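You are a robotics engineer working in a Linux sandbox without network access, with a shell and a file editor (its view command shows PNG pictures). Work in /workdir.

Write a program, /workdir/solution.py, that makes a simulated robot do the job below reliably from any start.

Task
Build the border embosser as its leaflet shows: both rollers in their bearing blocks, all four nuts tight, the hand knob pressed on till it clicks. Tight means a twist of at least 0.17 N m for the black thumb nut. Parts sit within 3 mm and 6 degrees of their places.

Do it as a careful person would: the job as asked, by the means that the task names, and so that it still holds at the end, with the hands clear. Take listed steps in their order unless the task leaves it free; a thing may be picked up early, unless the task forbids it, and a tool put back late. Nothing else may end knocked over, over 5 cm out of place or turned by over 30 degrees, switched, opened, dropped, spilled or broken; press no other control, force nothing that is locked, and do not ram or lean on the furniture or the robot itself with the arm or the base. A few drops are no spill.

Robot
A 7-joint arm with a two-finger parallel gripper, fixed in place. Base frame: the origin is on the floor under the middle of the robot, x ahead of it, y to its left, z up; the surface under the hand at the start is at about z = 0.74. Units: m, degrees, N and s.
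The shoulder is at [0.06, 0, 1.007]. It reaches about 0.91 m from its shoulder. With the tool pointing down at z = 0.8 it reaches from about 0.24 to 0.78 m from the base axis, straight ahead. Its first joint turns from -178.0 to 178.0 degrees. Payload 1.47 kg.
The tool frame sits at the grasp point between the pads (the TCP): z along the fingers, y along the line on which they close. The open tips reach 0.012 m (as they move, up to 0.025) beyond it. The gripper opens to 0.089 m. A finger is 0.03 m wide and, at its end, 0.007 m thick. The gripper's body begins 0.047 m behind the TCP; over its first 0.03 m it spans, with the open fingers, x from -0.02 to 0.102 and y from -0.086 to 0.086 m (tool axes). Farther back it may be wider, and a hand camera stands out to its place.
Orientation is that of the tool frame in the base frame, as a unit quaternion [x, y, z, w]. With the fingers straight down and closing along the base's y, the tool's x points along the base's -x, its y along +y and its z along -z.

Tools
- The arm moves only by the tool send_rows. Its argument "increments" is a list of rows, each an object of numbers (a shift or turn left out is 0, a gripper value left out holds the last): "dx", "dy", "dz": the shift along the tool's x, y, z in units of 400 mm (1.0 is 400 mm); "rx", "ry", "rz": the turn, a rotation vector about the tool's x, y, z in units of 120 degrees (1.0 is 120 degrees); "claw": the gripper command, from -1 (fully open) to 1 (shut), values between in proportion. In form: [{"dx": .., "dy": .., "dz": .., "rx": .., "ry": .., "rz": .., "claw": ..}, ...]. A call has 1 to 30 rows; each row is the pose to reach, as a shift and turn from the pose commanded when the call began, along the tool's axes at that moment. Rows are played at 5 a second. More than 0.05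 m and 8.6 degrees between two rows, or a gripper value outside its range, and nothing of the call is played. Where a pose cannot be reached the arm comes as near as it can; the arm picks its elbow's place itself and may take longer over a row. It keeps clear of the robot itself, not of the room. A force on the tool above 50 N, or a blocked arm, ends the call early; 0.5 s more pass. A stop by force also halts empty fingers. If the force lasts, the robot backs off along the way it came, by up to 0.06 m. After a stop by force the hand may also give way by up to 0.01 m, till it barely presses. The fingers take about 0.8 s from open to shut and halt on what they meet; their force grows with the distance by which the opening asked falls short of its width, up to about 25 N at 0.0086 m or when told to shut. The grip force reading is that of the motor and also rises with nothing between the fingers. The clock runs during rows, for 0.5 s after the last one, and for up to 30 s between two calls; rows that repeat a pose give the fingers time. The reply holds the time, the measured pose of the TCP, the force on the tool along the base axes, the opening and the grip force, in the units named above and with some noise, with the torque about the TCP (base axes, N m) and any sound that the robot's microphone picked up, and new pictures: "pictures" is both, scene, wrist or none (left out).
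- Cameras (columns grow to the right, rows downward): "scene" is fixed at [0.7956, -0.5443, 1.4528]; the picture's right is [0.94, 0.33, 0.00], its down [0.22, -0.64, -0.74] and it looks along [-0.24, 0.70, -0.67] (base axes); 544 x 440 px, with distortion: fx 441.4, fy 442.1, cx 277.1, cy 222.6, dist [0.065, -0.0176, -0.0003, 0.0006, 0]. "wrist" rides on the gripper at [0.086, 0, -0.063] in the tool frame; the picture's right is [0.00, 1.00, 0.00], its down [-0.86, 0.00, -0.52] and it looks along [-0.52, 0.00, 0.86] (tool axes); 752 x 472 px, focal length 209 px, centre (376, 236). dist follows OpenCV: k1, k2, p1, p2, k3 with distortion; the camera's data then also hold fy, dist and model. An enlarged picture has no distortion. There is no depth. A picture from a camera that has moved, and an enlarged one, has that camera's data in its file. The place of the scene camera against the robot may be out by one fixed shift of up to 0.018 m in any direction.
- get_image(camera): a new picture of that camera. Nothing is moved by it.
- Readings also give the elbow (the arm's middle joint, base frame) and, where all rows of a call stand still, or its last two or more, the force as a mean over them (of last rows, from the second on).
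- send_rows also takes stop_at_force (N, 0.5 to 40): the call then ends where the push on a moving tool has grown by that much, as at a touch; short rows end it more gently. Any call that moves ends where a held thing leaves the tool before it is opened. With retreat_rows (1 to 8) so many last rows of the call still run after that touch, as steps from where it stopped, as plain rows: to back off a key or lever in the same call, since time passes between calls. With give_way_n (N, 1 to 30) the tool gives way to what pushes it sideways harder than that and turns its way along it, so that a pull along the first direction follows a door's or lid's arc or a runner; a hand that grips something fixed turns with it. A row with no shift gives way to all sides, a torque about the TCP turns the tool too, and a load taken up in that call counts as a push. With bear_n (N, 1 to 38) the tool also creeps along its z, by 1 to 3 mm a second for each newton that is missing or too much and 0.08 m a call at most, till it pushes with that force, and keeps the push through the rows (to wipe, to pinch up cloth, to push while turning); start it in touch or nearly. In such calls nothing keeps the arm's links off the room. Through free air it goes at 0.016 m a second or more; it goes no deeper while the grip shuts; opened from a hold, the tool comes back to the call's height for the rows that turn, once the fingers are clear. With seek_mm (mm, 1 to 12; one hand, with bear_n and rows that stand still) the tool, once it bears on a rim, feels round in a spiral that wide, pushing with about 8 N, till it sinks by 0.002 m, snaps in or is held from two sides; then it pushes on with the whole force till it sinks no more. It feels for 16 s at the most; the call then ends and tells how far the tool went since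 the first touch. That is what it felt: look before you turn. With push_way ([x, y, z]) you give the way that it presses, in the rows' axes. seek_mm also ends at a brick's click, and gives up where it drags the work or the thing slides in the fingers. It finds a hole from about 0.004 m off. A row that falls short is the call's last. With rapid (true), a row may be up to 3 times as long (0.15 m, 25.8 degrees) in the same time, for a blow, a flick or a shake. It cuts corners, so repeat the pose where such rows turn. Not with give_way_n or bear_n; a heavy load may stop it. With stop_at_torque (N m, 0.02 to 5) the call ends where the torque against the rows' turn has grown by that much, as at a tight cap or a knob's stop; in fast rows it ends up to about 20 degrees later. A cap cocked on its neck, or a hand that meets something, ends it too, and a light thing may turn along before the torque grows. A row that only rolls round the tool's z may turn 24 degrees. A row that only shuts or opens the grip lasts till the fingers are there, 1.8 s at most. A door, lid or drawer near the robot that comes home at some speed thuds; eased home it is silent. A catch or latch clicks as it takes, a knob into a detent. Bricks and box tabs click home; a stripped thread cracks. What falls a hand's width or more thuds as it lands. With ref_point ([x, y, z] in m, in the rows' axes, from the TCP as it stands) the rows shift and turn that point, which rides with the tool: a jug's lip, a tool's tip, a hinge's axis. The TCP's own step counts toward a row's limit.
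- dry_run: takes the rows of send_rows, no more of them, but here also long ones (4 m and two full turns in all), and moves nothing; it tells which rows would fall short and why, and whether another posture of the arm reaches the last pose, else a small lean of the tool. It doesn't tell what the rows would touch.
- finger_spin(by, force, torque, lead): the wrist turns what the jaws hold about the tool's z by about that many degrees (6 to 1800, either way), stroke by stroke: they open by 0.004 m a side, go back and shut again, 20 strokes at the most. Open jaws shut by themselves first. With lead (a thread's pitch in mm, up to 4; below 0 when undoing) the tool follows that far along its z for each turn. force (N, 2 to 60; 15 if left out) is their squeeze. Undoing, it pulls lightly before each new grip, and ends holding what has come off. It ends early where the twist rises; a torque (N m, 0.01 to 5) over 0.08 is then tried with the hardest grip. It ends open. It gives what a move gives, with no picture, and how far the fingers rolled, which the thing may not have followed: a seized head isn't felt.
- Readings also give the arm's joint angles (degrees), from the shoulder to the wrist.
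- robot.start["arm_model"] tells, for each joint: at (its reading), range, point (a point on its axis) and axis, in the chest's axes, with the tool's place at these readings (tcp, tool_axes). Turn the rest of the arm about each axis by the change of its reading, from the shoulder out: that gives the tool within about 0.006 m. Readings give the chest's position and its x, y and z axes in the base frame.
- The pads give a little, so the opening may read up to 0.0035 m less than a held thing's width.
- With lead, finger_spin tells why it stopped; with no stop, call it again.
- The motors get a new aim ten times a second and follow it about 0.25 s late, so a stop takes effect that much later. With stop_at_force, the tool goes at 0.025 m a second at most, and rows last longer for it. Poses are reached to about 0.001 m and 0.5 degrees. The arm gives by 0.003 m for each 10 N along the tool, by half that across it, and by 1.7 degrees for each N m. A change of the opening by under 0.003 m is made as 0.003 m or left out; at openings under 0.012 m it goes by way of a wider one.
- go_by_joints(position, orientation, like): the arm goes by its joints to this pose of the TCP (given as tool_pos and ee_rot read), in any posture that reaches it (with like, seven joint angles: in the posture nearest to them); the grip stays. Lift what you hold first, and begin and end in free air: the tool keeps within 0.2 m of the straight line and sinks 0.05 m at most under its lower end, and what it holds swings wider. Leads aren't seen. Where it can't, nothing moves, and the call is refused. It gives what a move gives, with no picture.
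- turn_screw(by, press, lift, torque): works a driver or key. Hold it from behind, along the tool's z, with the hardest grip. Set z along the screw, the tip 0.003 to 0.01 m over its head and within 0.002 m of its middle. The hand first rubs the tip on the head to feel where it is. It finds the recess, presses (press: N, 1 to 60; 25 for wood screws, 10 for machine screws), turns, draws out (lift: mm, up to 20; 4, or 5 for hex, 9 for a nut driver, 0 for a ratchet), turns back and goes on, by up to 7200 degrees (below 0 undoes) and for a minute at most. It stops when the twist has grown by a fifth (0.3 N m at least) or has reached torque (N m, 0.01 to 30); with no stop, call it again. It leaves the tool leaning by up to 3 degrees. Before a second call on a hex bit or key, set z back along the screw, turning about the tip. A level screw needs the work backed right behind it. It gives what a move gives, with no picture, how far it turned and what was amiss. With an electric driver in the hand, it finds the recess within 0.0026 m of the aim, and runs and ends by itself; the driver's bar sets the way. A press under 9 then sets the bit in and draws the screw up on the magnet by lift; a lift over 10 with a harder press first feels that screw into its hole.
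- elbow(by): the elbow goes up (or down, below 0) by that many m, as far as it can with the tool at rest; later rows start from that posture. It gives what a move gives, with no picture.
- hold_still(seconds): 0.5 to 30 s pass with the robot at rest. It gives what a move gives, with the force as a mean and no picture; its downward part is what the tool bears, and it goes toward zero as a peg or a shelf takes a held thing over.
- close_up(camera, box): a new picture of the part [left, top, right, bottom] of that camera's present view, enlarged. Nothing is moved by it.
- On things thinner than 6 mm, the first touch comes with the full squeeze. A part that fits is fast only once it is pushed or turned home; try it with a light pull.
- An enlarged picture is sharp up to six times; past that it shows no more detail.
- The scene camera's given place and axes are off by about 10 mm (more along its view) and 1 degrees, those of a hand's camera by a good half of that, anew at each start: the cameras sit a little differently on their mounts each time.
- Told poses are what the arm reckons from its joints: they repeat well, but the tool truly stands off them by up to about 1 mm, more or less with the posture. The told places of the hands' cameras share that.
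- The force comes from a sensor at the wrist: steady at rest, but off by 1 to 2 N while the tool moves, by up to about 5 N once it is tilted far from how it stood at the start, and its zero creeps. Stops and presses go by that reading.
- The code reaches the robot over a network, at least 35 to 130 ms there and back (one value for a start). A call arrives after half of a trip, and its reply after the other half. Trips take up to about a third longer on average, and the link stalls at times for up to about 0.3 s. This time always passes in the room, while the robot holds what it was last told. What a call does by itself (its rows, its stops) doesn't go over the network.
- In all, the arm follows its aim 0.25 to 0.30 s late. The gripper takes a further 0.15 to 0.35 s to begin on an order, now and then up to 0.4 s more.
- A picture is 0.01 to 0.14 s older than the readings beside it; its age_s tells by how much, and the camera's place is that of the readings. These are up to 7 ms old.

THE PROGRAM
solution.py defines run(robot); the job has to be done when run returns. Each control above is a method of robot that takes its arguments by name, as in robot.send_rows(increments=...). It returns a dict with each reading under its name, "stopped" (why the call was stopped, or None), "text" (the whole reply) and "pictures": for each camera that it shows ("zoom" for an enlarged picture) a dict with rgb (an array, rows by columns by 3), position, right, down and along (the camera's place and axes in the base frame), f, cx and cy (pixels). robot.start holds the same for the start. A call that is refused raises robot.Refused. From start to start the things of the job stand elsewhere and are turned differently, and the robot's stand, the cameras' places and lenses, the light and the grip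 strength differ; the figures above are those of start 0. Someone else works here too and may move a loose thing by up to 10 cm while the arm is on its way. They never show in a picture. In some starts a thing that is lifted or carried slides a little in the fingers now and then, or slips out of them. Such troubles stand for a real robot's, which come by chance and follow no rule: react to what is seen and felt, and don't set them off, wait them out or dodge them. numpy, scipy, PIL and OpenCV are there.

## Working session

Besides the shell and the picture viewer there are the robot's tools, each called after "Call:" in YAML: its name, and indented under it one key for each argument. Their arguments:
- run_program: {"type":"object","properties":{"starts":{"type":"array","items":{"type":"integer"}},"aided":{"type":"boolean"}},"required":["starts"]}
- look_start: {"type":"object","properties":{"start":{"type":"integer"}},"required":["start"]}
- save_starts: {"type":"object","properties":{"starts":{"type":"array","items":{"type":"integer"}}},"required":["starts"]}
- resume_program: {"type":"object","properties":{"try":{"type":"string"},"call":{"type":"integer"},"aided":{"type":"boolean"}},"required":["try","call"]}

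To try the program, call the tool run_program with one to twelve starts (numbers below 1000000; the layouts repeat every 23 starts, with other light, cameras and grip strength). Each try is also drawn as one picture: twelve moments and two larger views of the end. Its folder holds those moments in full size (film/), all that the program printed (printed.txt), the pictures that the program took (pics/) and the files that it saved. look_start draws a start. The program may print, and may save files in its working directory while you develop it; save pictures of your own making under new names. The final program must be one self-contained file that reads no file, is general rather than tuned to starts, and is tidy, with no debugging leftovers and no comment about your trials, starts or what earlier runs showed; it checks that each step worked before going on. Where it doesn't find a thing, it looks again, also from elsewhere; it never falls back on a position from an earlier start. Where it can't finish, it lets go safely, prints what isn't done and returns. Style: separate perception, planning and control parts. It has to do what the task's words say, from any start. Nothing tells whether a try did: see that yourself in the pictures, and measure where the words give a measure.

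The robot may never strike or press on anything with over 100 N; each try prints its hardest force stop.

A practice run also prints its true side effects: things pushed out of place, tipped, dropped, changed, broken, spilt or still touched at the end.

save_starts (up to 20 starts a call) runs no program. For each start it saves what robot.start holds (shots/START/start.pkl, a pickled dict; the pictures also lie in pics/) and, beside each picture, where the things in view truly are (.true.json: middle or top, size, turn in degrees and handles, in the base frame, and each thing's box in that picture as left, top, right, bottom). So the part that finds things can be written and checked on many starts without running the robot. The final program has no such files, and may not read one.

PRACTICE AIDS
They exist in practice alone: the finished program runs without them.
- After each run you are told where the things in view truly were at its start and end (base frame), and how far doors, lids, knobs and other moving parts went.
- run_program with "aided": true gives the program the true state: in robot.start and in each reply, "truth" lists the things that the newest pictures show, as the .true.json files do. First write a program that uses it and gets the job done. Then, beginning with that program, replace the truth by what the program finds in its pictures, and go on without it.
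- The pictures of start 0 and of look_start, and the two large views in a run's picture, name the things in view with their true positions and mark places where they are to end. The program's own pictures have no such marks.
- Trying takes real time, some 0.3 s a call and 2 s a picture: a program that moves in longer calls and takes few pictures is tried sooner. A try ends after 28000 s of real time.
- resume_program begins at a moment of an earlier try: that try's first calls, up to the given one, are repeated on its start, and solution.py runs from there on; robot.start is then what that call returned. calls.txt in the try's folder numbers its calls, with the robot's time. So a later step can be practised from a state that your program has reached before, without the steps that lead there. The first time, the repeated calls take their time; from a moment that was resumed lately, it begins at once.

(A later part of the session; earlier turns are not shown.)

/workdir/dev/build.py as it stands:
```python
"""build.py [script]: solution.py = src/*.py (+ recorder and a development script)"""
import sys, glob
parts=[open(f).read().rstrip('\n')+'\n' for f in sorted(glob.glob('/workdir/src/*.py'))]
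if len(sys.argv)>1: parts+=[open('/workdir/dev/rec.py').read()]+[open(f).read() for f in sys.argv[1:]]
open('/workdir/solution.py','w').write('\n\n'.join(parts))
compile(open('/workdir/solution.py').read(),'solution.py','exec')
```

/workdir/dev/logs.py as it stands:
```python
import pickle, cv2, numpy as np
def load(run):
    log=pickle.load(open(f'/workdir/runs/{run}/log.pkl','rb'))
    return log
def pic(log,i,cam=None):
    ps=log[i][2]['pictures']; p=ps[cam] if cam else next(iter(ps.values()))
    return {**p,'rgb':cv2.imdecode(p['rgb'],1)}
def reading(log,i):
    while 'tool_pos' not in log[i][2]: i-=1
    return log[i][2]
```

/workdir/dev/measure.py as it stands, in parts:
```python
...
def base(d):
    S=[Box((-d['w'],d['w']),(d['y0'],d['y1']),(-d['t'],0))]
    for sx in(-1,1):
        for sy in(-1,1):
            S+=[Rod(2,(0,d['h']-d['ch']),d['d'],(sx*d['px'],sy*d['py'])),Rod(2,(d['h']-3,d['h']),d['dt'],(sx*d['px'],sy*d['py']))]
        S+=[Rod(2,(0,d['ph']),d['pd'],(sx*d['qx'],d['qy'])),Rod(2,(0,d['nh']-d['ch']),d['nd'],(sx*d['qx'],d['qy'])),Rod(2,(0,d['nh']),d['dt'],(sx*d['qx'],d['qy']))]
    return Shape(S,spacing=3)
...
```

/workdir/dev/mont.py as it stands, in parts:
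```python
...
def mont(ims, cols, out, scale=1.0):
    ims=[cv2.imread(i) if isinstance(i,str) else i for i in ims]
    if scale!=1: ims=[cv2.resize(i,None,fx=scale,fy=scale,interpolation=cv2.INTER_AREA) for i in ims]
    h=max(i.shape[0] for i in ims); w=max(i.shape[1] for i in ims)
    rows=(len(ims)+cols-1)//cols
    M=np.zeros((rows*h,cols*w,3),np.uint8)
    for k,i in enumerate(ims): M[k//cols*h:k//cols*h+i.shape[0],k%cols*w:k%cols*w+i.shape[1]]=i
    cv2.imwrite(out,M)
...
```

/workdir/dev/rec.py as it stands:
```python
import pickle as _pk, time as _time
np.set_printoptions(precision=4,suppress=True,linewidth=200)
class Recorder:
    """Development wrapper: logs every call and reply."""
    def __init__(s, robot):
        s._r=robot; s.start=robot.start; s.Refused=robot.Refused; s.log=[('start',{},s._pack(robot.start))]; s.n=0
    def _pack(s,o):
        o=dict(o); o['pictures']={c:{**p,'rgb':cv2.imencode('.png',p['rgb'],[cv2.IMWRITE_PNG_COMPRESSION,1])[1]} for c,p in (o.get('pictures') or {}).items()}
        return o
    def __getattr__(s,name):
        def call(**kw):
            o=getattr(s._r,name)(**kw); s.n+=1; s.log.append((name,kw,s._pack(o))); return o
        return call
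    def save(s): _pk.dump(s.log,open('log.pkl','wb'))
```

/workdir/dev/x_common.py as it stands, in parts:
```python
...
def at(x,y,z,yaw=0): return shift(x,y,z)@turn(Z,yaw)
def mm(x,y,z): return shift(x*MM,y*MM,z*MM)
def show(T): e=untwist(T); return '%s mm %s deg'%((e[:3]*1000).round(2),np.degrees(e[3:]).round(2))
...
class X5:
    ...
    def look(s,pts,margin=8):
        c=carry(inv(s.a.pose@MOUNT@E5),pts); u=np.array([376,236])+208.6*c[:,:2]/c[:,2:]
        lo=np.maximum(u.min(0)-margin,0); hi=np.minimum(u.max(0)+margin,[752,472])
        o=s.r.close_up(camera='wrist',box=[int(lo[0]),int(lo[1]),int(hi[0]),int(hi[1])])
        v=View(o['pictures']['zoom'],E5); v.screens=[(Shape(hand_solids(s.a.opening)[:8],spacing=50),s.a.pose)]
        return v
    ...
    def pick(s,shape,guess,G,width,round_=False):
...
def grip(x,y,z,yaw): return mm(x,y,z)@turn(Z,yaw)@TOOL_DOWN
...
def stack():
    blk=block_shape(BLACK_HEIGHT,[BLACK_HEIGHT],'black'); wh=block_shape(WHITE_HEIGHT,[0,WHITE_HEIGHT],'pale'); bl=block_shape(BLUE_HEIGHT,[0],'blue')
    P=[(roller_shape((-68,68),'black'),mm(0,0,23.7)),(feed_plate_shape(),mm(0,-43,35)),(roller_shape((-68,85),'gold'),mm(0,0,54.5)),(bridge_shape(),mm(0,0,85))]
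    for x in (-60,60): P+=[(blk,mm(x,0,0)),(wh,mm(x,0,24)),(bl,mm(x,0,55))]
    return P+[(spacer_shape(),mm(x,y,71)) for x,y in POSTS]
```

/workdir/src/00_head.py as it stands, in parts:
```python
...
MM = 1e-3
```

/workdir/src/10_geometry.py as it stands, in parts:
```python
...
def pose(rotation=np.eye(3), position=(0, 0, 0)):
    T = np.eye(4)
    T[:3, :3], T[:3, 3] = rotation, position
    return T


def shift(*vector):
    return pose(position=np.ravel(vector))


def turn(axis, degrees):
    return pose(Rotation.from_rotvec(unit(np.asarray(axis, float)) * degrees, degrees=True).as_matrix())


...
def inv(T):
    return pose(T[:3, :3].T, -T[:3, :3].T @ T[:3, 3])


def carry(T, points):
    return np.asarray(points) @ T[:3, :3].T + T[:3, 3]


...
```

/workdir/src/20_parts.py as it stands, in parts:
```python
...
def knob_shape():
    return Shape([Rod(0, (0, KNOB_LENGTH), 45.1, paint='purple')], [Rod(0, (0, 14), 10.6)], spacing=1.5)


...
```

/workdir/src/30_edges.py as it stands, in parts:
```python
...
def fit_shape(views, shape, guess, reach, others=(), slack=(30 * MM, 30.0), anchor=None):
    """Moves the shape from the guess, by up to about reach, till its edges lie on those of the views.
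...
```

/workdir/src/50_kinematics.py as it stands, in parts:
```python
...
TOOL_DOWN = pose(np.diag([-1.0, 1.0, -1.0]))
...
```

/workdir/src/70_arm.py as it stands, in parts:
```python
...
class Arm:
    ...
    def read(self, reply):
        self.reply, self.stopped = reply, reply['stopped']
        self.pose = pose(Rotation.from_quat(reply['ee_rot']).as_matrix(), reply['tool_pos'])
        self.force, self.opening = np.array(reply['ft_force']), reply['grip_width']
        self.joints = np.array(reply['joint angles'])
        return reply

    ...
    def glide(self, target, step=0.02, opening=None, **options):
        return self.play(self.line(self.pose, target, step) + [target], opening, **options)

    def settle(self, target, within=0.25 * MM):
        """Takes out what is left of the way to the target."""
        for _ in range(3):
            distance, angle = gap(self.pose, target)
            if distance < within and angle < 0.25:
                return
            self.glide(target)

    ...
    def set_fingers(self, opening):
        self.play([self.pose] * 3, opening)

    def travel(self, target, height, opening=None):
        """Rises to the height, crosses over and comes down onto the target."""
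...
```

Call:
resume_program:
  try: "007_start5"
  call: 267
  aided: true

```text
start 5: the program ran to its end; ended at 637 s after 40 calls; force stops 0; side effects: none; picture: runs/008_start5/film.png
truly, at the start (base frame, m): black bearing block middle [0.177, 0.501, 0.758], turned -39.0 degrees; black bearing block middle [0.096, 0.55, 0.752], turned -8.0 degrees; white bearing block middle [0.315, 0.527, 0.761], turned -45.0 degrees; white bearing block middle [0.237, 0.449, 0.761], turned -45.0 degrees; blue bearing block middle [0.368, 0.474, 0.754], turned -45.0 degrees; blue bearing block middle [0.267, 0.314, 0.754], turned -65.0 degrees; black rubber roller middle [0.697, 0.159, 0.761], turned -135.0 degrees; gold pattern roller middle [0.653, 0.104, 0.761], turned -136.0 degrees; silver feed plate middle [0.346, 0.182, 0.753], turned -155.0 degrees; cream bridge middle [0.163, 0.375, 0.762], turned -45.0 degrees; red spacer middle [0.648, -0.021, 0.753], turned -150.0 degrees; red spacer middle [0.54, 0.041, 0.753], turned -127.0 degrees; red spacer middle [0.585, -0.052, 0.753], turned 145.0 degrees; red spacer middle [0.673, -0.107, 0.747], turned -118.0 degrees; black thumb nut middle [0.482, 0.077, 0.753], turned 160.0 degrees; black thumb nut middle [0.468, 0.016, 0.753], turned -55.0 degrees
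truly, at the end (base frame, m): black bearing block middle [0.434, 0.352, 0.772], turned -44.0 degrees; black bearing block middle [0.521, 0.268, 0.772], turned -44.0 degrees; white bearing block middle [0.521, 0.268, 0.799], turned -44.0 degrees; white bearing block middle [0.434, 0.352, 0.799], turned -44.0 degrees; blue bearing block middle [0.434, 0.351, 0.823], turned -44.0 degrees; blue bearing block middle [0.521, 0.269, 0.823], turned -44.0 degrees; black rubber roller middle [0.476, 0.311, 0.783], turned 46.0 degrees; gold pattern roller middle [0.483, 0.305, 0.814], turned 46.0 degrees; silver feed plate middle [0.447, 0.279, 0.801], turned 137.0 degrees; cream bridge middle [0.478, 0.31, 0.853], turned 136.0 degrees; red spacer middle [0.414, 0.331, 0.838], turned -105.0 degrees; red spacer middle [0.453, 0.371, 0.838], turned -80.0 degrees; red spacer middle [0.501, 0.248, 0.838], turned -117.0 degrees; red spacer middle [0.539, 0.288, 0.838], turned -69.0 degrees; black thumb nut middle [0.414, 0.331, 0.859], turned -146.0 degrees; black thumb nut middle [0.528, 0.404, 0.747], turned 49.0 degrees
.11 0.2  1.72] mm [   6.01    0.99 -160.55] deg 0.75 tool [ 1.12 -0.48  2.68] mm [   0.16    0.82 -160.62] deg
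    ['ft_force: [0.5, 0.4, 0.6]', 'mean force: [0.36, 0.24, 0.45]', 'moment: [-0.05, 0.07, 0.01]', 'grip_width: 0.0365', 'grip_force: 0.0', 'fingers rolled: 1060.0', 'strokes: 7']
spun t=592.5 nut [-2.2  -0.71  0.13] mm [ 0.18  4.57 10.03] deg 0.73 tool [ 1.28 -0.06  0.5 ] mm [1.2  0.5  9.98] deg
    ['ft_force: [0.3, 0.2, 0.5]', 'mean force: [0.38, 0.23, 0.51]', 'moment: [-0.01, 0.05, 0.01]', 'grip_width: 0.0352', 'grip_force: 0.0', 'fingers rolled: 776.0', 'strokes: 7', 'stopped: the twist at the wrist rose to the torque asked for']
pick [-3.24 -0.04  1.67] mm [-0.83  5.44 -0.2 ] deg sup 0.71
   down [ 0.21 -0.8  -0.13] mm [-0.25 -0.05  0.13] deg call 26 F [0.4 0.4 0.3] M [-0.04, 0.06, 0.02] w 0.0412 0.0 None t 602.0
   shut call 27 F [0.5 0.2 0.6] M [-0.03, 0.07, 0.02] w 0.0232 28.5 None t 603.6
   lifted call 28 F [0.4 0.3 0.4] M [-0.02, 0.07, 0.01] w 0.0232 27.6 None t 604.9
   above [0.47 0.06 1.13] mm [-0.2   0.24  0.31] deg call 29 F [0.4 0.1 0.2] M [0.0, 0.06, 0.02] w 0.0232 27.8 None t 609.5
in hand [-0.83  0.19 -0.51] mm [-0.46  4.15 -0.02] deg sup 0.76 | base [ 0.04  0.75 -0.49] mm [ 0.42 -0.15  0.24] deg sup 0.57
   aligned [ 0.68 -0.01 -0.38] mm [ 0.02 -0.04 -0.17] deg -> [-0.87  0.28 -0.79] mm [ 0.01 -0.04  0.34] deg in 3 call 35 F [0.6 0.4 0. ] M [-0.04, 0.08, 0.01] w 0.0232 28.0 None t 614.2
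   entered [-1.43 -2.22 -1.01] mm [ 0.1  -0.25  0.19] deg call 36 F [-1.   2.7 -8.4] M [0.05, 0.09, 0.0] w 0.0232 27.9 stopped in row 3: the force on the tool changed by as much as was asked; the commanded pose now lies on the row's line, as far along as the tool got t 615.3
on post nut [ 0.53 -4.14  6.91] mm [-0.4  -2.03  0.04] deg 0.29 tool [ 1.82 -2.63  5.54] mm [0.05 0.18 0.05] deg
    ['ft_force: [-1.0, 2.7, -8.4]', 'moment: [0.05, 0.09, 0.0]', 'grip_width: 0.0232', 'grip_force: 27.9', "joints allow a turn about the tool's z of: [180.0, -210.0]", "stopped in row 3: the force on the tool changed by as much as was asked; the commanded pose now lies on the row's line, as far along as the tool got"]
spun t=635.6 nut [ 0.19 -3.17  8.48] mm [ 0.9  -0.98 19.4 ] deg 0.43 tool [-0.26 -0.71  8.34] mm [ 0.03  0.39 19.4 ] deg
    ['ft_force: [0.5, 0.1, 0.6]', 'mean force: [0.5, 0.05, 0.44]', 'moment: [-0.01, 0.08, 0.01]', 'grip_width: 0.0', 'grip_force: 22.5', 'heard: thud', 'fingers rolled: 160.0', 'strokes: 2', 'stopped: the grip shut on nothing']
```

```bash
cd /workdir; head -19 runs/008_start5/printed.txt | cut -c1-260; python3 - <<'EOF'
import sys; sys.path.insert(0,'/workdir/dev')
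from logs import *; from mont import mont
log=load('008_start5'); z=[i for i,l in enumerate(log) if l[0]=='close_up']; print(z)
mont([pic(log,z[k])['rgb'][:,:,::-1] for k in (2,3,4,6,8,9,10,11)],4,'view/m.png',0.6)
EOF
```

```text
pick [-2.88 -0.28  1.58] mm [0.05 5.34 0.02] deg sup 0.71
   down [ 0.03 -0.47 -0.52] mm [ 0.   0.  -0.2] deg call 4 F [ 0.3 -0.4  0.5] M [0.07, 0.05, 0.01] w 0.0412 0.1 None t 412.4
   shut call 5 F [ 0.4 -0.1  0.4] M [0.03, 0.05, 0.01] w 0.0243 27.8 None t 414.2
   lifted call 6 F [ 0.  -0.2  0.3] M [0.04, 0.01, 0.01] w 0.0243 27.2 None t 415.4
   above [0.69 0.36 1.32] mm [0.   0.   0.18] deg call 7 F [ 0.1 -0.1  0.2] M [0.01, 0.01, 0.01] w 0.0243 28.2 None t 419.9
in hand [ 0.09 -0.1  -0.28] mm [ 0.45  3.99 -0.02] deg sup 0.79 | base [ 0.08 -0.67 -0.38] mm [-0.29 -0.23  0.07] deg sup 0.70
   aligned [ 0.95 -0.19 -0.49] mm [-0.15  0.01 -0.27] deg -> [ 0.18 -0.41 -0.28] mm [ 0.23  0.29 -0.27] deg in 3 call 13 F [0.4 0.3 0.1] M [-0.04, 0.06, 0.01] w 0.0243 28.4 None t 424.6
   entered [ 0.99  0.06 -1.28] mm [-0.19  0.11  0.25] deg call 14 F [0.6 0.9 0.8] M [0.02, -0.03, 0.02] w 0.0243 28.2 stopped in row 3: the force on the tool changed by as much as was asked; the commanded pose now lies on the row's line, as far along as the to
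on post nut [-1.95 -0.32  5.9 ] mm [ 0.14  4.22 -0.15] deg 0.77 tool [-0.82 -0.12  5.79] mm [ 0.42 -0.17 -0.18] deg
    ['ft_force: [0.6, 0.9, 0.8]', 'moment: [0.02, -0.03, 0.02]', 'grip_width: 0.0243', 'grip_force: 28.2', "joints allow a turn about the tool's z of: [180.0, -170.0]", "stopped in row 3: the force on the tool changed by as much as was asked; the commanded pos
spun t=454.4 nut [-2.27 -0.41  5.01] mm [ 0.12  4.15 -0.79] deg 0.74 tool [ 1.25 -0.15  5.39] mm [ 0.51  0.04 -0.79] deg
    ['ft_force: [0.3, -0.2, 0.3]', 'mean force: [0.24, -0.19, 0.38]', 'moment: [0.04, 0.06, 0.01]', 'grip_width: 0.0372', 'grip_force: 0.1', 'fingers rolled: 360.0', 'strokes: 4']
spun t=524.8 nut [2.11 0.2  1.72] mm [   6.01    0.99 -160.55] deg 0.75 tool [ 1.12 -0.48  2.68] mm [   0.16    0.82 -160.62] deg
    ['ft_force: [0.5, 0.4, 0.6]', 'mean force: [0.36, 0.24, 0.45]', 'moment: [-0.05, 0.07, 0.01]', 'grip_width: 0.0365', 'grip_force: 0.0', 'fingers rolled: 1060.0', 'strokes: 7']
spun t=592.5 nut [-2.2  -0.71  0.13] mm [ 0.18  4.57 10.03] deg 0.73 tool [ 1.28 -0.06  0.5 ] mm [1.2  0.5  9.98] deg
    ['ft_force: [0.3, 0.2, 0.5]', 'mean force: [0.38, 0.23, 0.51]', 'moment: [-0.01, 0.05, 0.01]', 'grip_width: 0.0352', 'grip_force: 0.0', 'fingers rolled: 776.0', 'strokes: 7', 'stopped: the twist at the wrist rose to the torque asked for']
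pick [-3.24 -0.04  1.67] mm [-0.83  5.44 -0.2 ] deg sup 0.71
   down [ 0.21 -0.8  -0.13] mm [-0.25 -0.05  0.13] deg call 26 F [0.4 0.4 0.3] M [-0.04, 0.06, 0.02] w 0.0412 0.0 None t 602.0
   shut call 27 F [0.5 0.2 0.6] M [-0.03, 0.07, 0.02] w 0.0232 28.5 None t 603.6
[2, 8, 9, 15, 17, 19, 21, 24, 30, 31, 37, 39]
```

View /workdir/view/m.png

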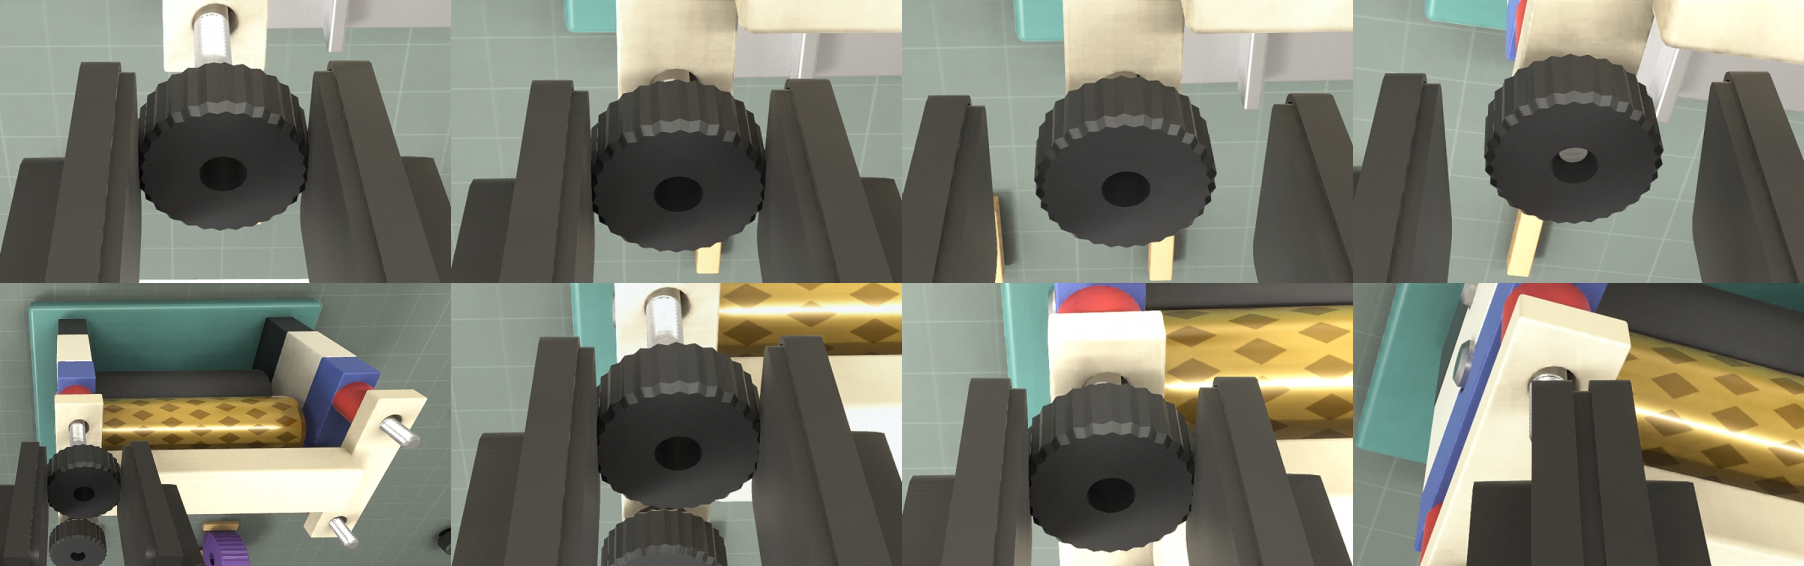

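```bash
cd /workdir; cat > dev/x4.py <<'EOF'
def run(robot):
    s=X5(robot); a=s.a; s.placed=stack()
    try:
        sh=knob_shape(); G=grip(17,0,17,180)
        H=s.pick(sh,at(0.3995,0.1461,0.7685,-45),G,0.045,True)
        gold,gT=s.placed[2]
        a.travel(s.B@mm(110,0,54.5+45)@inv(H),0.93)
        vb=s.look(np.vstack([carry(s.B,s.base.corners),carry(a.pose@H,sh.corners)]))
        vs=s.look(carry(s.B,np.array([[60,-35,54],[60,35,54],[90,0,40],[90,0,75]])*MM))
        fh=fit_shape([vb],sh,a.pose@H,2*MM,slack=(0.005,3)); print('in hand',show(inv(a.pose@H)@fh.pose),fh.support)
        oth=[(sh,fh.pose)]+[(q,s.B@t) for q,t in s.placed]
        fb=fit_shape([vb,vs],s.base,s.B,1.5*MM,others=oth,slack=(0.003,0.3)); print('base',show(inv(s.B)@fb.pose),fb.support)
        fg=fit_shape([vs,vb],gold,fb.pose@gT,1.5*MM,others=oth[:3]+oth[4:],slack=((0.003,0.001,0.001),0.2)); print('gold',show(inv(fb.pose@gT)@fg.pose),fg.support)
        H=inv(a.pose)@fh.pose; S=pose(fb.pose[:3,:3],fg.pose[:3,3])
        a.glide(S@mm(96,0,0)@inv(H)); a.glide(S@mm(90,0,0)@inv(H)); a.settle(S@mm(90,0,0)@inv(H))
        s.look(carry(a.pose@H,sh.corners),30)
        x=90
        for k in range(16):
            a.read(s.r.send_rows(increments=[dict(dx=-1.5/400)]*3)); x-=1.5
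            print(x,show(inv(S)@a.pose@H),'F',S[:3,:3].T@np.array(a.reply.get('mean force',a.force)),a.reply.get('heard'),a.stopped)
            if a.reply.get('heard'): break
        s.look(carry(a.pose@H,sh.corners),30)
        a.set_fingers(0.06); a.glide(shift(0,0,0.06)@a.pose)
        s.look(np.vstack([carry(s.B,s.base.corners),carry(a.pose@H,sh.corners)]))
        a.travel(s.B@mm(60,-20,160)@turn(Z,-90)@TOOL_DOWN,0.93); s.look(carry(s.B,np.array([[30,-45,54],[30,45,54],[110,0,30],[110,0,85]])*MM))
    finally: s.r.save()
EOF
python3 dev/build.py dev/x_common.py dev/x4.py
```

```text
(no output)
```

Call:
resume_program:
  try: "007_start5"
  call: 267
  aided: true

```text
start 5: the program ran to its end; ended at 451 s after 35 calls; force stops 0; side effects: none; picture: runs/009_start5/film.png
truly, at the start (base frame, m): black bearing block middle [0.177, 0.501, 0.758], turned -39.0 degrees; black bearing block middle [0.096, 0.55, 0.752], turned -8.0 degrees; white bearing block middle [0.315, 0.527, 0.761], turned -45.0 degrees; white bearing block middle [0.237, 0.449, 0.761], turned -45.0 degrees; blue bearing block middle [0.368, 0.474, 0.754], turned -45.0 degrees; blue bearing block middle [0.267, 0.314, 0.754], turned -65.0 degrees; black rubber roller middle [0.697, 0.159, 0.761], turned -135.0 degrees; gold pattern roller middle [0.653, 0.104, 0.761], turned -136.0 degrees; silver feed plate middle [0.346, 0.182, 0.753], turned -155.0 degrees; cream bridge middle [0.163, 0.375, 0.762], turned -45.0 degrees; red spacer middle [0.648, -0.021, 0.753], turned -150.0 degrees; red spacer middle [0.54, 0.041, 0.753], turned -127.0 degrees; red spacer middle [0.585, -0.052, 0.753], turned 145.0 degrees; red spacer middle [0.673, -0.107,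 0.747], turned -118.0 degrees; black thumb nut middle [0.482, 0.077, 0.753], turned 160.0 degrees; black thumb nut middle [0.468, 0.016, 0.753], turned -55.0 degrees
truly, at the end (base frame, m): black bearing block middle [0.437, 0.353, 0.772], turned -45.0 degrees; black bearing block middle [0.522, 0.267, 0.772], turned -45.0 degrees; white bearing block middle [0.523, 0.267, 0.799], turned -45.0 degrees; white bearing block middle [0.437, 0.353, 0.799], turned -45.0 degrees; blue bearing block middle [0.437, 0.353, 0.823], turned -45.0 degrees; blue bearing block middle [0.522, 0.268, 0.823], turned -46.0 degrees; black rubber roller middle [0.478, 0.311, 0.783], turned 45.0 degrees; gold pattern roller middle [0.485, 0.306, 0.814], turned 45.0 degrees; silver feed plate middle [0.449, 0.28, 0.801], turned 135.0 degrees; cream bridge middle [0.48, 0.31, 0.853], turned 135.0 degrees; red spacer middle [0.417, 0.333, 0.838], turned -106.0 degrees; red spacer middle [0.457, 0.372, 0.838], turned -82.0 degrees; red spacer middle [0.502, 0.248, 0.838], turned -119.0 degrees; red spacer middle [0.541, 0.287, 0.838], turned -71.0 degrees; black thumb nut middle [0.482, 0.077, 0.753], turned 160.0 degrees; black thumb nut middle [0.468, 0.016, 0.753], turned -55.0 degrees
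pick [ 0.89  0.28 -0.59] mm [-2.38 -1.25  0.02] deg sup 0.62
   down [-0.28  0.77  0.01] mm [-0.02  0.26 -0.08] deg call 4 F [ 0.6 -0.4  0.5] M [0.07, 0.09, 0.02] w 0.0612 0.1 None t 412.2
   shut call 5 F [-0.1 -0.4  0.3] M [0.06, 0.02, 0.02] w 0.0445 27.7 None t 414.0
   lifted call 6 F [ 0.2 -0.3 -0.2] M [0.06, 0.04, 0.01] w 0.0445 27.0 None t 415.3
in hand [ 0.74 -0.26  0.71] mm [ 0.03 -0.72  0.19] deg 0.7354244260953426
base [-0.7  -0.55 -0.58] mm [ 0.06 -0.01 -0.08] deg 0.6663324349917339
gold [0. 0. 0.] mm [0. 0. 0.] deg 0.0
88.5 [88.46  0.06 -0.37] mm [-0.   -0.2  -0.24] deg F [ 0.0068  0.1765 -0.2902] None None
87.0 [87.9   0.77 -0.37] mm [-0.   -0.2  -0.24] deg F [ 0.3036  0.3185 -0.1404] None None
85.5 [86.55  0.27  0.13] mm [-0.   -0.2  -0.24] deg F [ 0.1057  0.219  -0.2903] None None
84.0 [84.29  0.69  0.03] mm [-0.   -0.2  -0.24] deg F [ 0.4737 -0.0209 -0.3201] None None
82.5 [83.02  0.12 -0.07] mm [-0.   -0.2  -0.24] deg F [ 0.325   0.1698 -0.3502] None None
81.0 [82.17  0.83 -0.07] mm [-0.   -0.2  -0.24] deg F [ 0.184  -0.127   0.0101] None None
79.5 [80.61  0.4  -0.07] mm [-0.   -0.2  -0.24] deg F [ 0.2828  0.0003 -0.1101] None None
78.0 [78.49  0.68 -0.37] mm [-0.   -0.2  -0.24] deg F [ 0.2475 -0.021  -0.12  ] None None
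76.5 [77.08  0.4  -0.17] mm [-0.   -0.2  -0.24] deg F [ 0.4174 -0.0911  0.26  ] None None
75.0 [75.8   0.11 -0.37] mm [-0.   -0.2  -0.24] deg F [0.5722 0.4183 0.2994] None None
73.5 [73.54  0.25 -0.47] mm [-0.   -0.2  -0.24] deg F [0.6008 0.2489 0.4996] None None
72.0 [72.83  0.67 -0.27] mm [-0.   -0.2  -0.24] deg F [ 0.5024 -0.218   0.4101] None None
70.5 [71.56  0.25 -0.37] mm [-0.   -0.2  -0.24] deg F [ 0.976  -0.0975  0.1199] None None
69.0 [69.76  0.71  0.33] mm [ 0.03 -0.56 -0.09] deg F [ 2.1076 -0.2226  0.6499] snap None
```

```bash
cd /workdir; ls; ls src dev runs shots; wc -l src/* dev/*.py; cat src/00_head.py src/10_geometry.py
```

```text
dev
pics
runs
shots
solution.py
src
start0
view
dev:
ba0.py
ba_sift.py
basic.py
build.py
chk1.py
core.py
load.py
logs.py
meas5.pkl
measure.py
mont.py
rec.py
x1.py
x2.py
x3.py
x4.py
x_common.py

runs:
002_start7
003_start7
004_start0
005_start5
006_start5
007_start5
008_start5
009_start5

shots:
0
1
10
11
2
3
4
5
6
7
8
9

src:
00_head.py
10_geometry.py
20_parts.py
30_edges.py
50_kinematics.py
70_arm.py
    9 src/00_head.py
  212 src/10_geometry.py
   78 src/20_parts.py
  142 src/30_edges.py
   84 src/50_kinematics.py
   74 src/70_arm.py
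   22 dev/ba0.py
    4 dev/ba_sift.py
   45 dev/basic.py
    6 dev/build.py
   22 dev/chk1.py
   14 dev/core.py
    8 dev/load.py
   10 dev/logs.py
   81 dev/measure.py
   11 dev/mont.py
   14 dev/rec.py
   12 dev/x1.py
   29 dev/x2.py
   15 dev/x3.py
   26 dev/x4.py
   60 dev/x_common.py
  978 total
"""Builds the border embosser shown in its leaflet."""
import itertools
from dataclasses import dataclass, field

import cv2
import numpy as np
from scipy.spatial.transform import Rotation

MM = 1e-3
# ======================================================================================
# Geometry: poses are 4 x 4 matrices, lengths are metres, angles are degrees
# ======================================================================================
X, Y, Z = np.eye(3)


def unit(v):
    return v / (np.linalg.norm(v, axis=-1, keepdims=True) + 1e-12)


def pose(rotation=np.eye(3), position=(0, 0, 0)):
    T = np.eye(4)
    T[:3, :3], T[:3, 3] = rotation, position
    return T


def shift(*vector):
    return pose(position=np.ravel(vector))


def turn(axis, degrees):
    return pose(Rotation.from_rotvec(unit(np.asarray(axis, float)) * degrees, degrees=True).as_matrix())


def twist(step):
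    """The pose for a small step: a shift, then a rotation vector in radians."""
    return pose(Rotation.from_rotvec(step[3:]).as_matrix(), step[:3])


def untwist(T):
    return np.r_[T[:3, 3], Rotation.from_matrix(T[:3, :3]).as_rotvec()]


def inv(T):
    return pose(T[:3, :3].T, -T[:3, :3].T @ T[:3, 3])


def carry(T, points):
    return np.asarray(points) @ T[:3, :3].T + T[:3, 3]


def angle_between(a, b):
    return np.degrees(np.arccos(np.clip(unit(a) @ unit(b), -1, 1)))


def heading(v):
    return np.degrees(np.arctan2(v[1], v[0]))


def wrap(degrees):
    return (degrees + 180) % 360 - 180


def swing(a, b):
    """The smallest rotation that brings direction a onto direction b."""
    axis = np.cross(a, b)
    if np.linalg.norm(axis) < 1e-9:
        axis = np.cross(a, X if abs(unit(a)[0]) < 0.9 else Y)
    return turn(axis, angle_between(a, b))


def gap(A, B):
    """Distance and angle between two poses."""
    step = untwist(inv(A) @ B)
    return np.linalg.norm(step[:3]), np.degrees(np.linalg.norm(step[3:]))


def line_samples(a, b, spacing):
    count = max(2, int(np.linalg.norm(b - a) / spacing + 0.37))
    points = a + np.outer((np.arange(count) + 0.5) / count, b - a)
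    return points, np.tile(unit(b - a), (count, 1))


class Box:
    """A box along the axes of its part, given by its extents in millimetres."""

    def __init__(self, x, y, z, paint=None):
        self.low, self.high = np.sort(np.array([x, y, z], float) * MM, axis=1).T
        self.paint = paint

    def distance(self, points):
        out = np.maximum(self.low - points, points - self.high)
        return np.linalg.norm(np.maximum(out, 0), axis=-1) + np.minimum(out.max(-1), 0)

    def span(self, origin, rays, grow=0.0):
        """Where the rays from origin enter and leave the solid; they miss it where enter > leave."""
        rays = np.where(np.abs(rays) < 1e-12, 1e-12, rays)
        a, b = (self.low - grow - origin) / rays, (self.high + grow - origin) / rays
        return np.minimum(a, b).max(-1), np.maximum(a, b).min(-1)

    def corners(self):
        return np.array(list(itertools.product(*zip(self.low, self.high))))

    def edges(self, spacing):
        c = self.corners()
        return [line_samples(c[i], c[i + bit], spacing) for bit in (1, 2, 4) for i in range(8) if not i & bit]

    def outline(self, eye, spacing):
        return []


class Rod:
    """A cylinder along one axis of its part (0, 1 or 2), given in millimetres."""

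    def __init__(self, axis, ends, diameter, at=(0, 0), paint=None):
        self.axis, self.across = axis, [k for k in range(3) if k != axis]
        self.ends, self.radius, self.at = np.sort(ends) * MM, diameter * MM / 2, np.array(at) * MM
        self.paint = paint
        self.low, self.high = self.point(self.ends[0], -self.radius), self.point(self.ends[1], self.radius)

    def point(self, along, offset):
        offset = self.at + offset
        points = np.empty(offset.shape[:-1] + (3,))
        points[..., self.axis], points[..., self.across] = along, offset
        return points

    def distance(self, points):
        along = points[..., self.axis]
        a = np.maximum(self.ends[0] - along, along - self.ends[1])
        r = np.linalg.norm(points[..., self.across] - self.at, axis=-1) - self.radius
        return np.hypot(np.maximum(a, 0), np.maximum(r, 0)) + np.minimum(np.maximum(a, r), 0)

    def span(self, origin, rays, grow=0.0):
        o, d = origin[self.across] - self.at, rays[..., self.across]
        dd, od = (d * d).sum(-1) + 1e-18, d @ o
        disc = od ** 2 - dd * (o @ o - (self.radius + grow) ** 2)
        root = np.sqrt(np.maximum(disc, 0))
        along = np.where(np.abs(rays[..., self.axis]) < 1e-12, 1e-12, rays[..., self.axis])
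        a, b = (self.ends[0] - grow - origin[self.axis]) / along, (self.ends[1] + grow - origin[self.axis]) / along
        enter = np.maximum((-od - root) / dd, np.minimum(a, b))
        leave = np.minimum((-od + root) / dd, np.maximum(a, b))
        return enter, np.where(disc > 0, leave, -np.inf)

    def corners(self):
        return np.vstack([self.rim(end, self.radius / 4)[0] for end in self.ends])

    def rim(self, along, spacing):
        count = max(20, int(2 * np.pi * self.radius / spacing + 0.37))
        a = (np.arange(count) + 0.5) * 2 * np.pi / count
        tangents = np.zeros((count, 3))
        tangents[:, self.across] = np.c_[-np.sin(a), np.cos(a)]
        return self.point(along, self.radius * np.c_[np.cos(a), np.sin(a)]), tangents

    def edges(self, spacing):
        return [self.rim(end, spacing) for end in self.ends]

    def side_line(self, offset, spacing):
        return line_samples(self.point(self.ends[0], offset), self.point(self.ends[1], offset), spacing)

    def outline(self, eye, spacing):
        """The two lines along which the round side turns away from the eye."""
        to_eye = eye[self.across] - self.at
        cos = self.radius / np.linalg.norm(to_eye)
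        if cos >= 1:
            return []
        u = unit(to_eye)
        sideways = np.sqrt(1 - cos ** 2) * np.array([-u[1], u[0]])
        return [self.side_line(self.radius * (cos * u + s * sideways), spacing) for s in (-1, 1)]


class Shape:
    """A union of solids less its bores, with the edges that a camera can find on it."""

    def __init__(self, solids, bores=(), extra_edges=(), spacing=2.0):
        self.solids, self.bores, self.spacing = list(solids), list(bores), spacing * MM
        self.corners = np.vstack([s.corners() for s in self.solids])
        self.low, self.high = self.corners.min(0), self.corners.max(0)
        self.centre, self.radius = (self.low + self.high) / 2, np.linalg.norm(self.high - self.low) / 2
        curves = [c for s in self.solids for c in s.edges(self.spacing)]
        curves += [c for b in self.bores for c in b.edges(self.spacing / 2)] + list(extra_edges)
        points, tangents = (np.vstack(c) for c in zip(*curves))
        keep = self.is_crease(points, tangents)
        self.edge_points, self.edge_tangents = points[keep], tangents[keep]

    def distance(self, points):
        """Signed distance to the solids, with the bores counted as filled."""
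        return np.min([s.distance(points) for s in self.solids], axis=0)

    def contains(self, points):
        inside = self.distance(points) < 0
        for bore in self.bores:
            inside &= bore.distance(points) > 0
        return inside

    def is_crease(self, points, tangents):
        u = unit(np.cross(tangents, [0.31, 0.53, 0.79]))
        v = np.cross(tangents, u)
        ring = [points + 0.2 * MM * (np.cos(a) * u + np.sin(a) * v) for a in np.arange(16) * np.pi / 8]
        filled = self.contains(np.array(ring)).sum(0)
        return (filled > 1) & (filled < 15) & (np.abs(filled - 8) > 1)

    def first_hit(self, eye, rays, grow=0.0):
        """How far along each ray the shape is met (inf: never), and which solid is met."""
        holes = [b.span(eye, rays, 0.05 * MM - grow) for b in self.bores]
        hits = []
        for solid in self.solids:
            enter, leave = solid.span(eye, rays, grow)
            for hole_enter, hole_leave in holes:
                enter = np.where((hole_enter <= enter) & (enter < hole_leave), hole_leave, enter)
            hits.append(np.where((enter < leave) & (leave > 0), enter, np.inf))
        return np.min(hits, axis=0), np.argmin(hits, axis=0)

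    def hides(self, eye, points, grow):
        return self.first_hit(eye, points - eye, grow)[0] < 1

    def contour(self, eye):
        """Points and directions of all edges that show from the eye (in the shape's frame)."""
        lines = [c for s in self.solids for c in s.outline(eye, self.spacing)]
        points = np.vstack([self.edge_points] + [p for p, _ in lines])
        tangents = np.vstack([self.edge_tangents] + [t for _, t in lines])
        shows = ~self.hides(eye, points, -0.12 * MM)
        return points[shows], tangents[shows]
```

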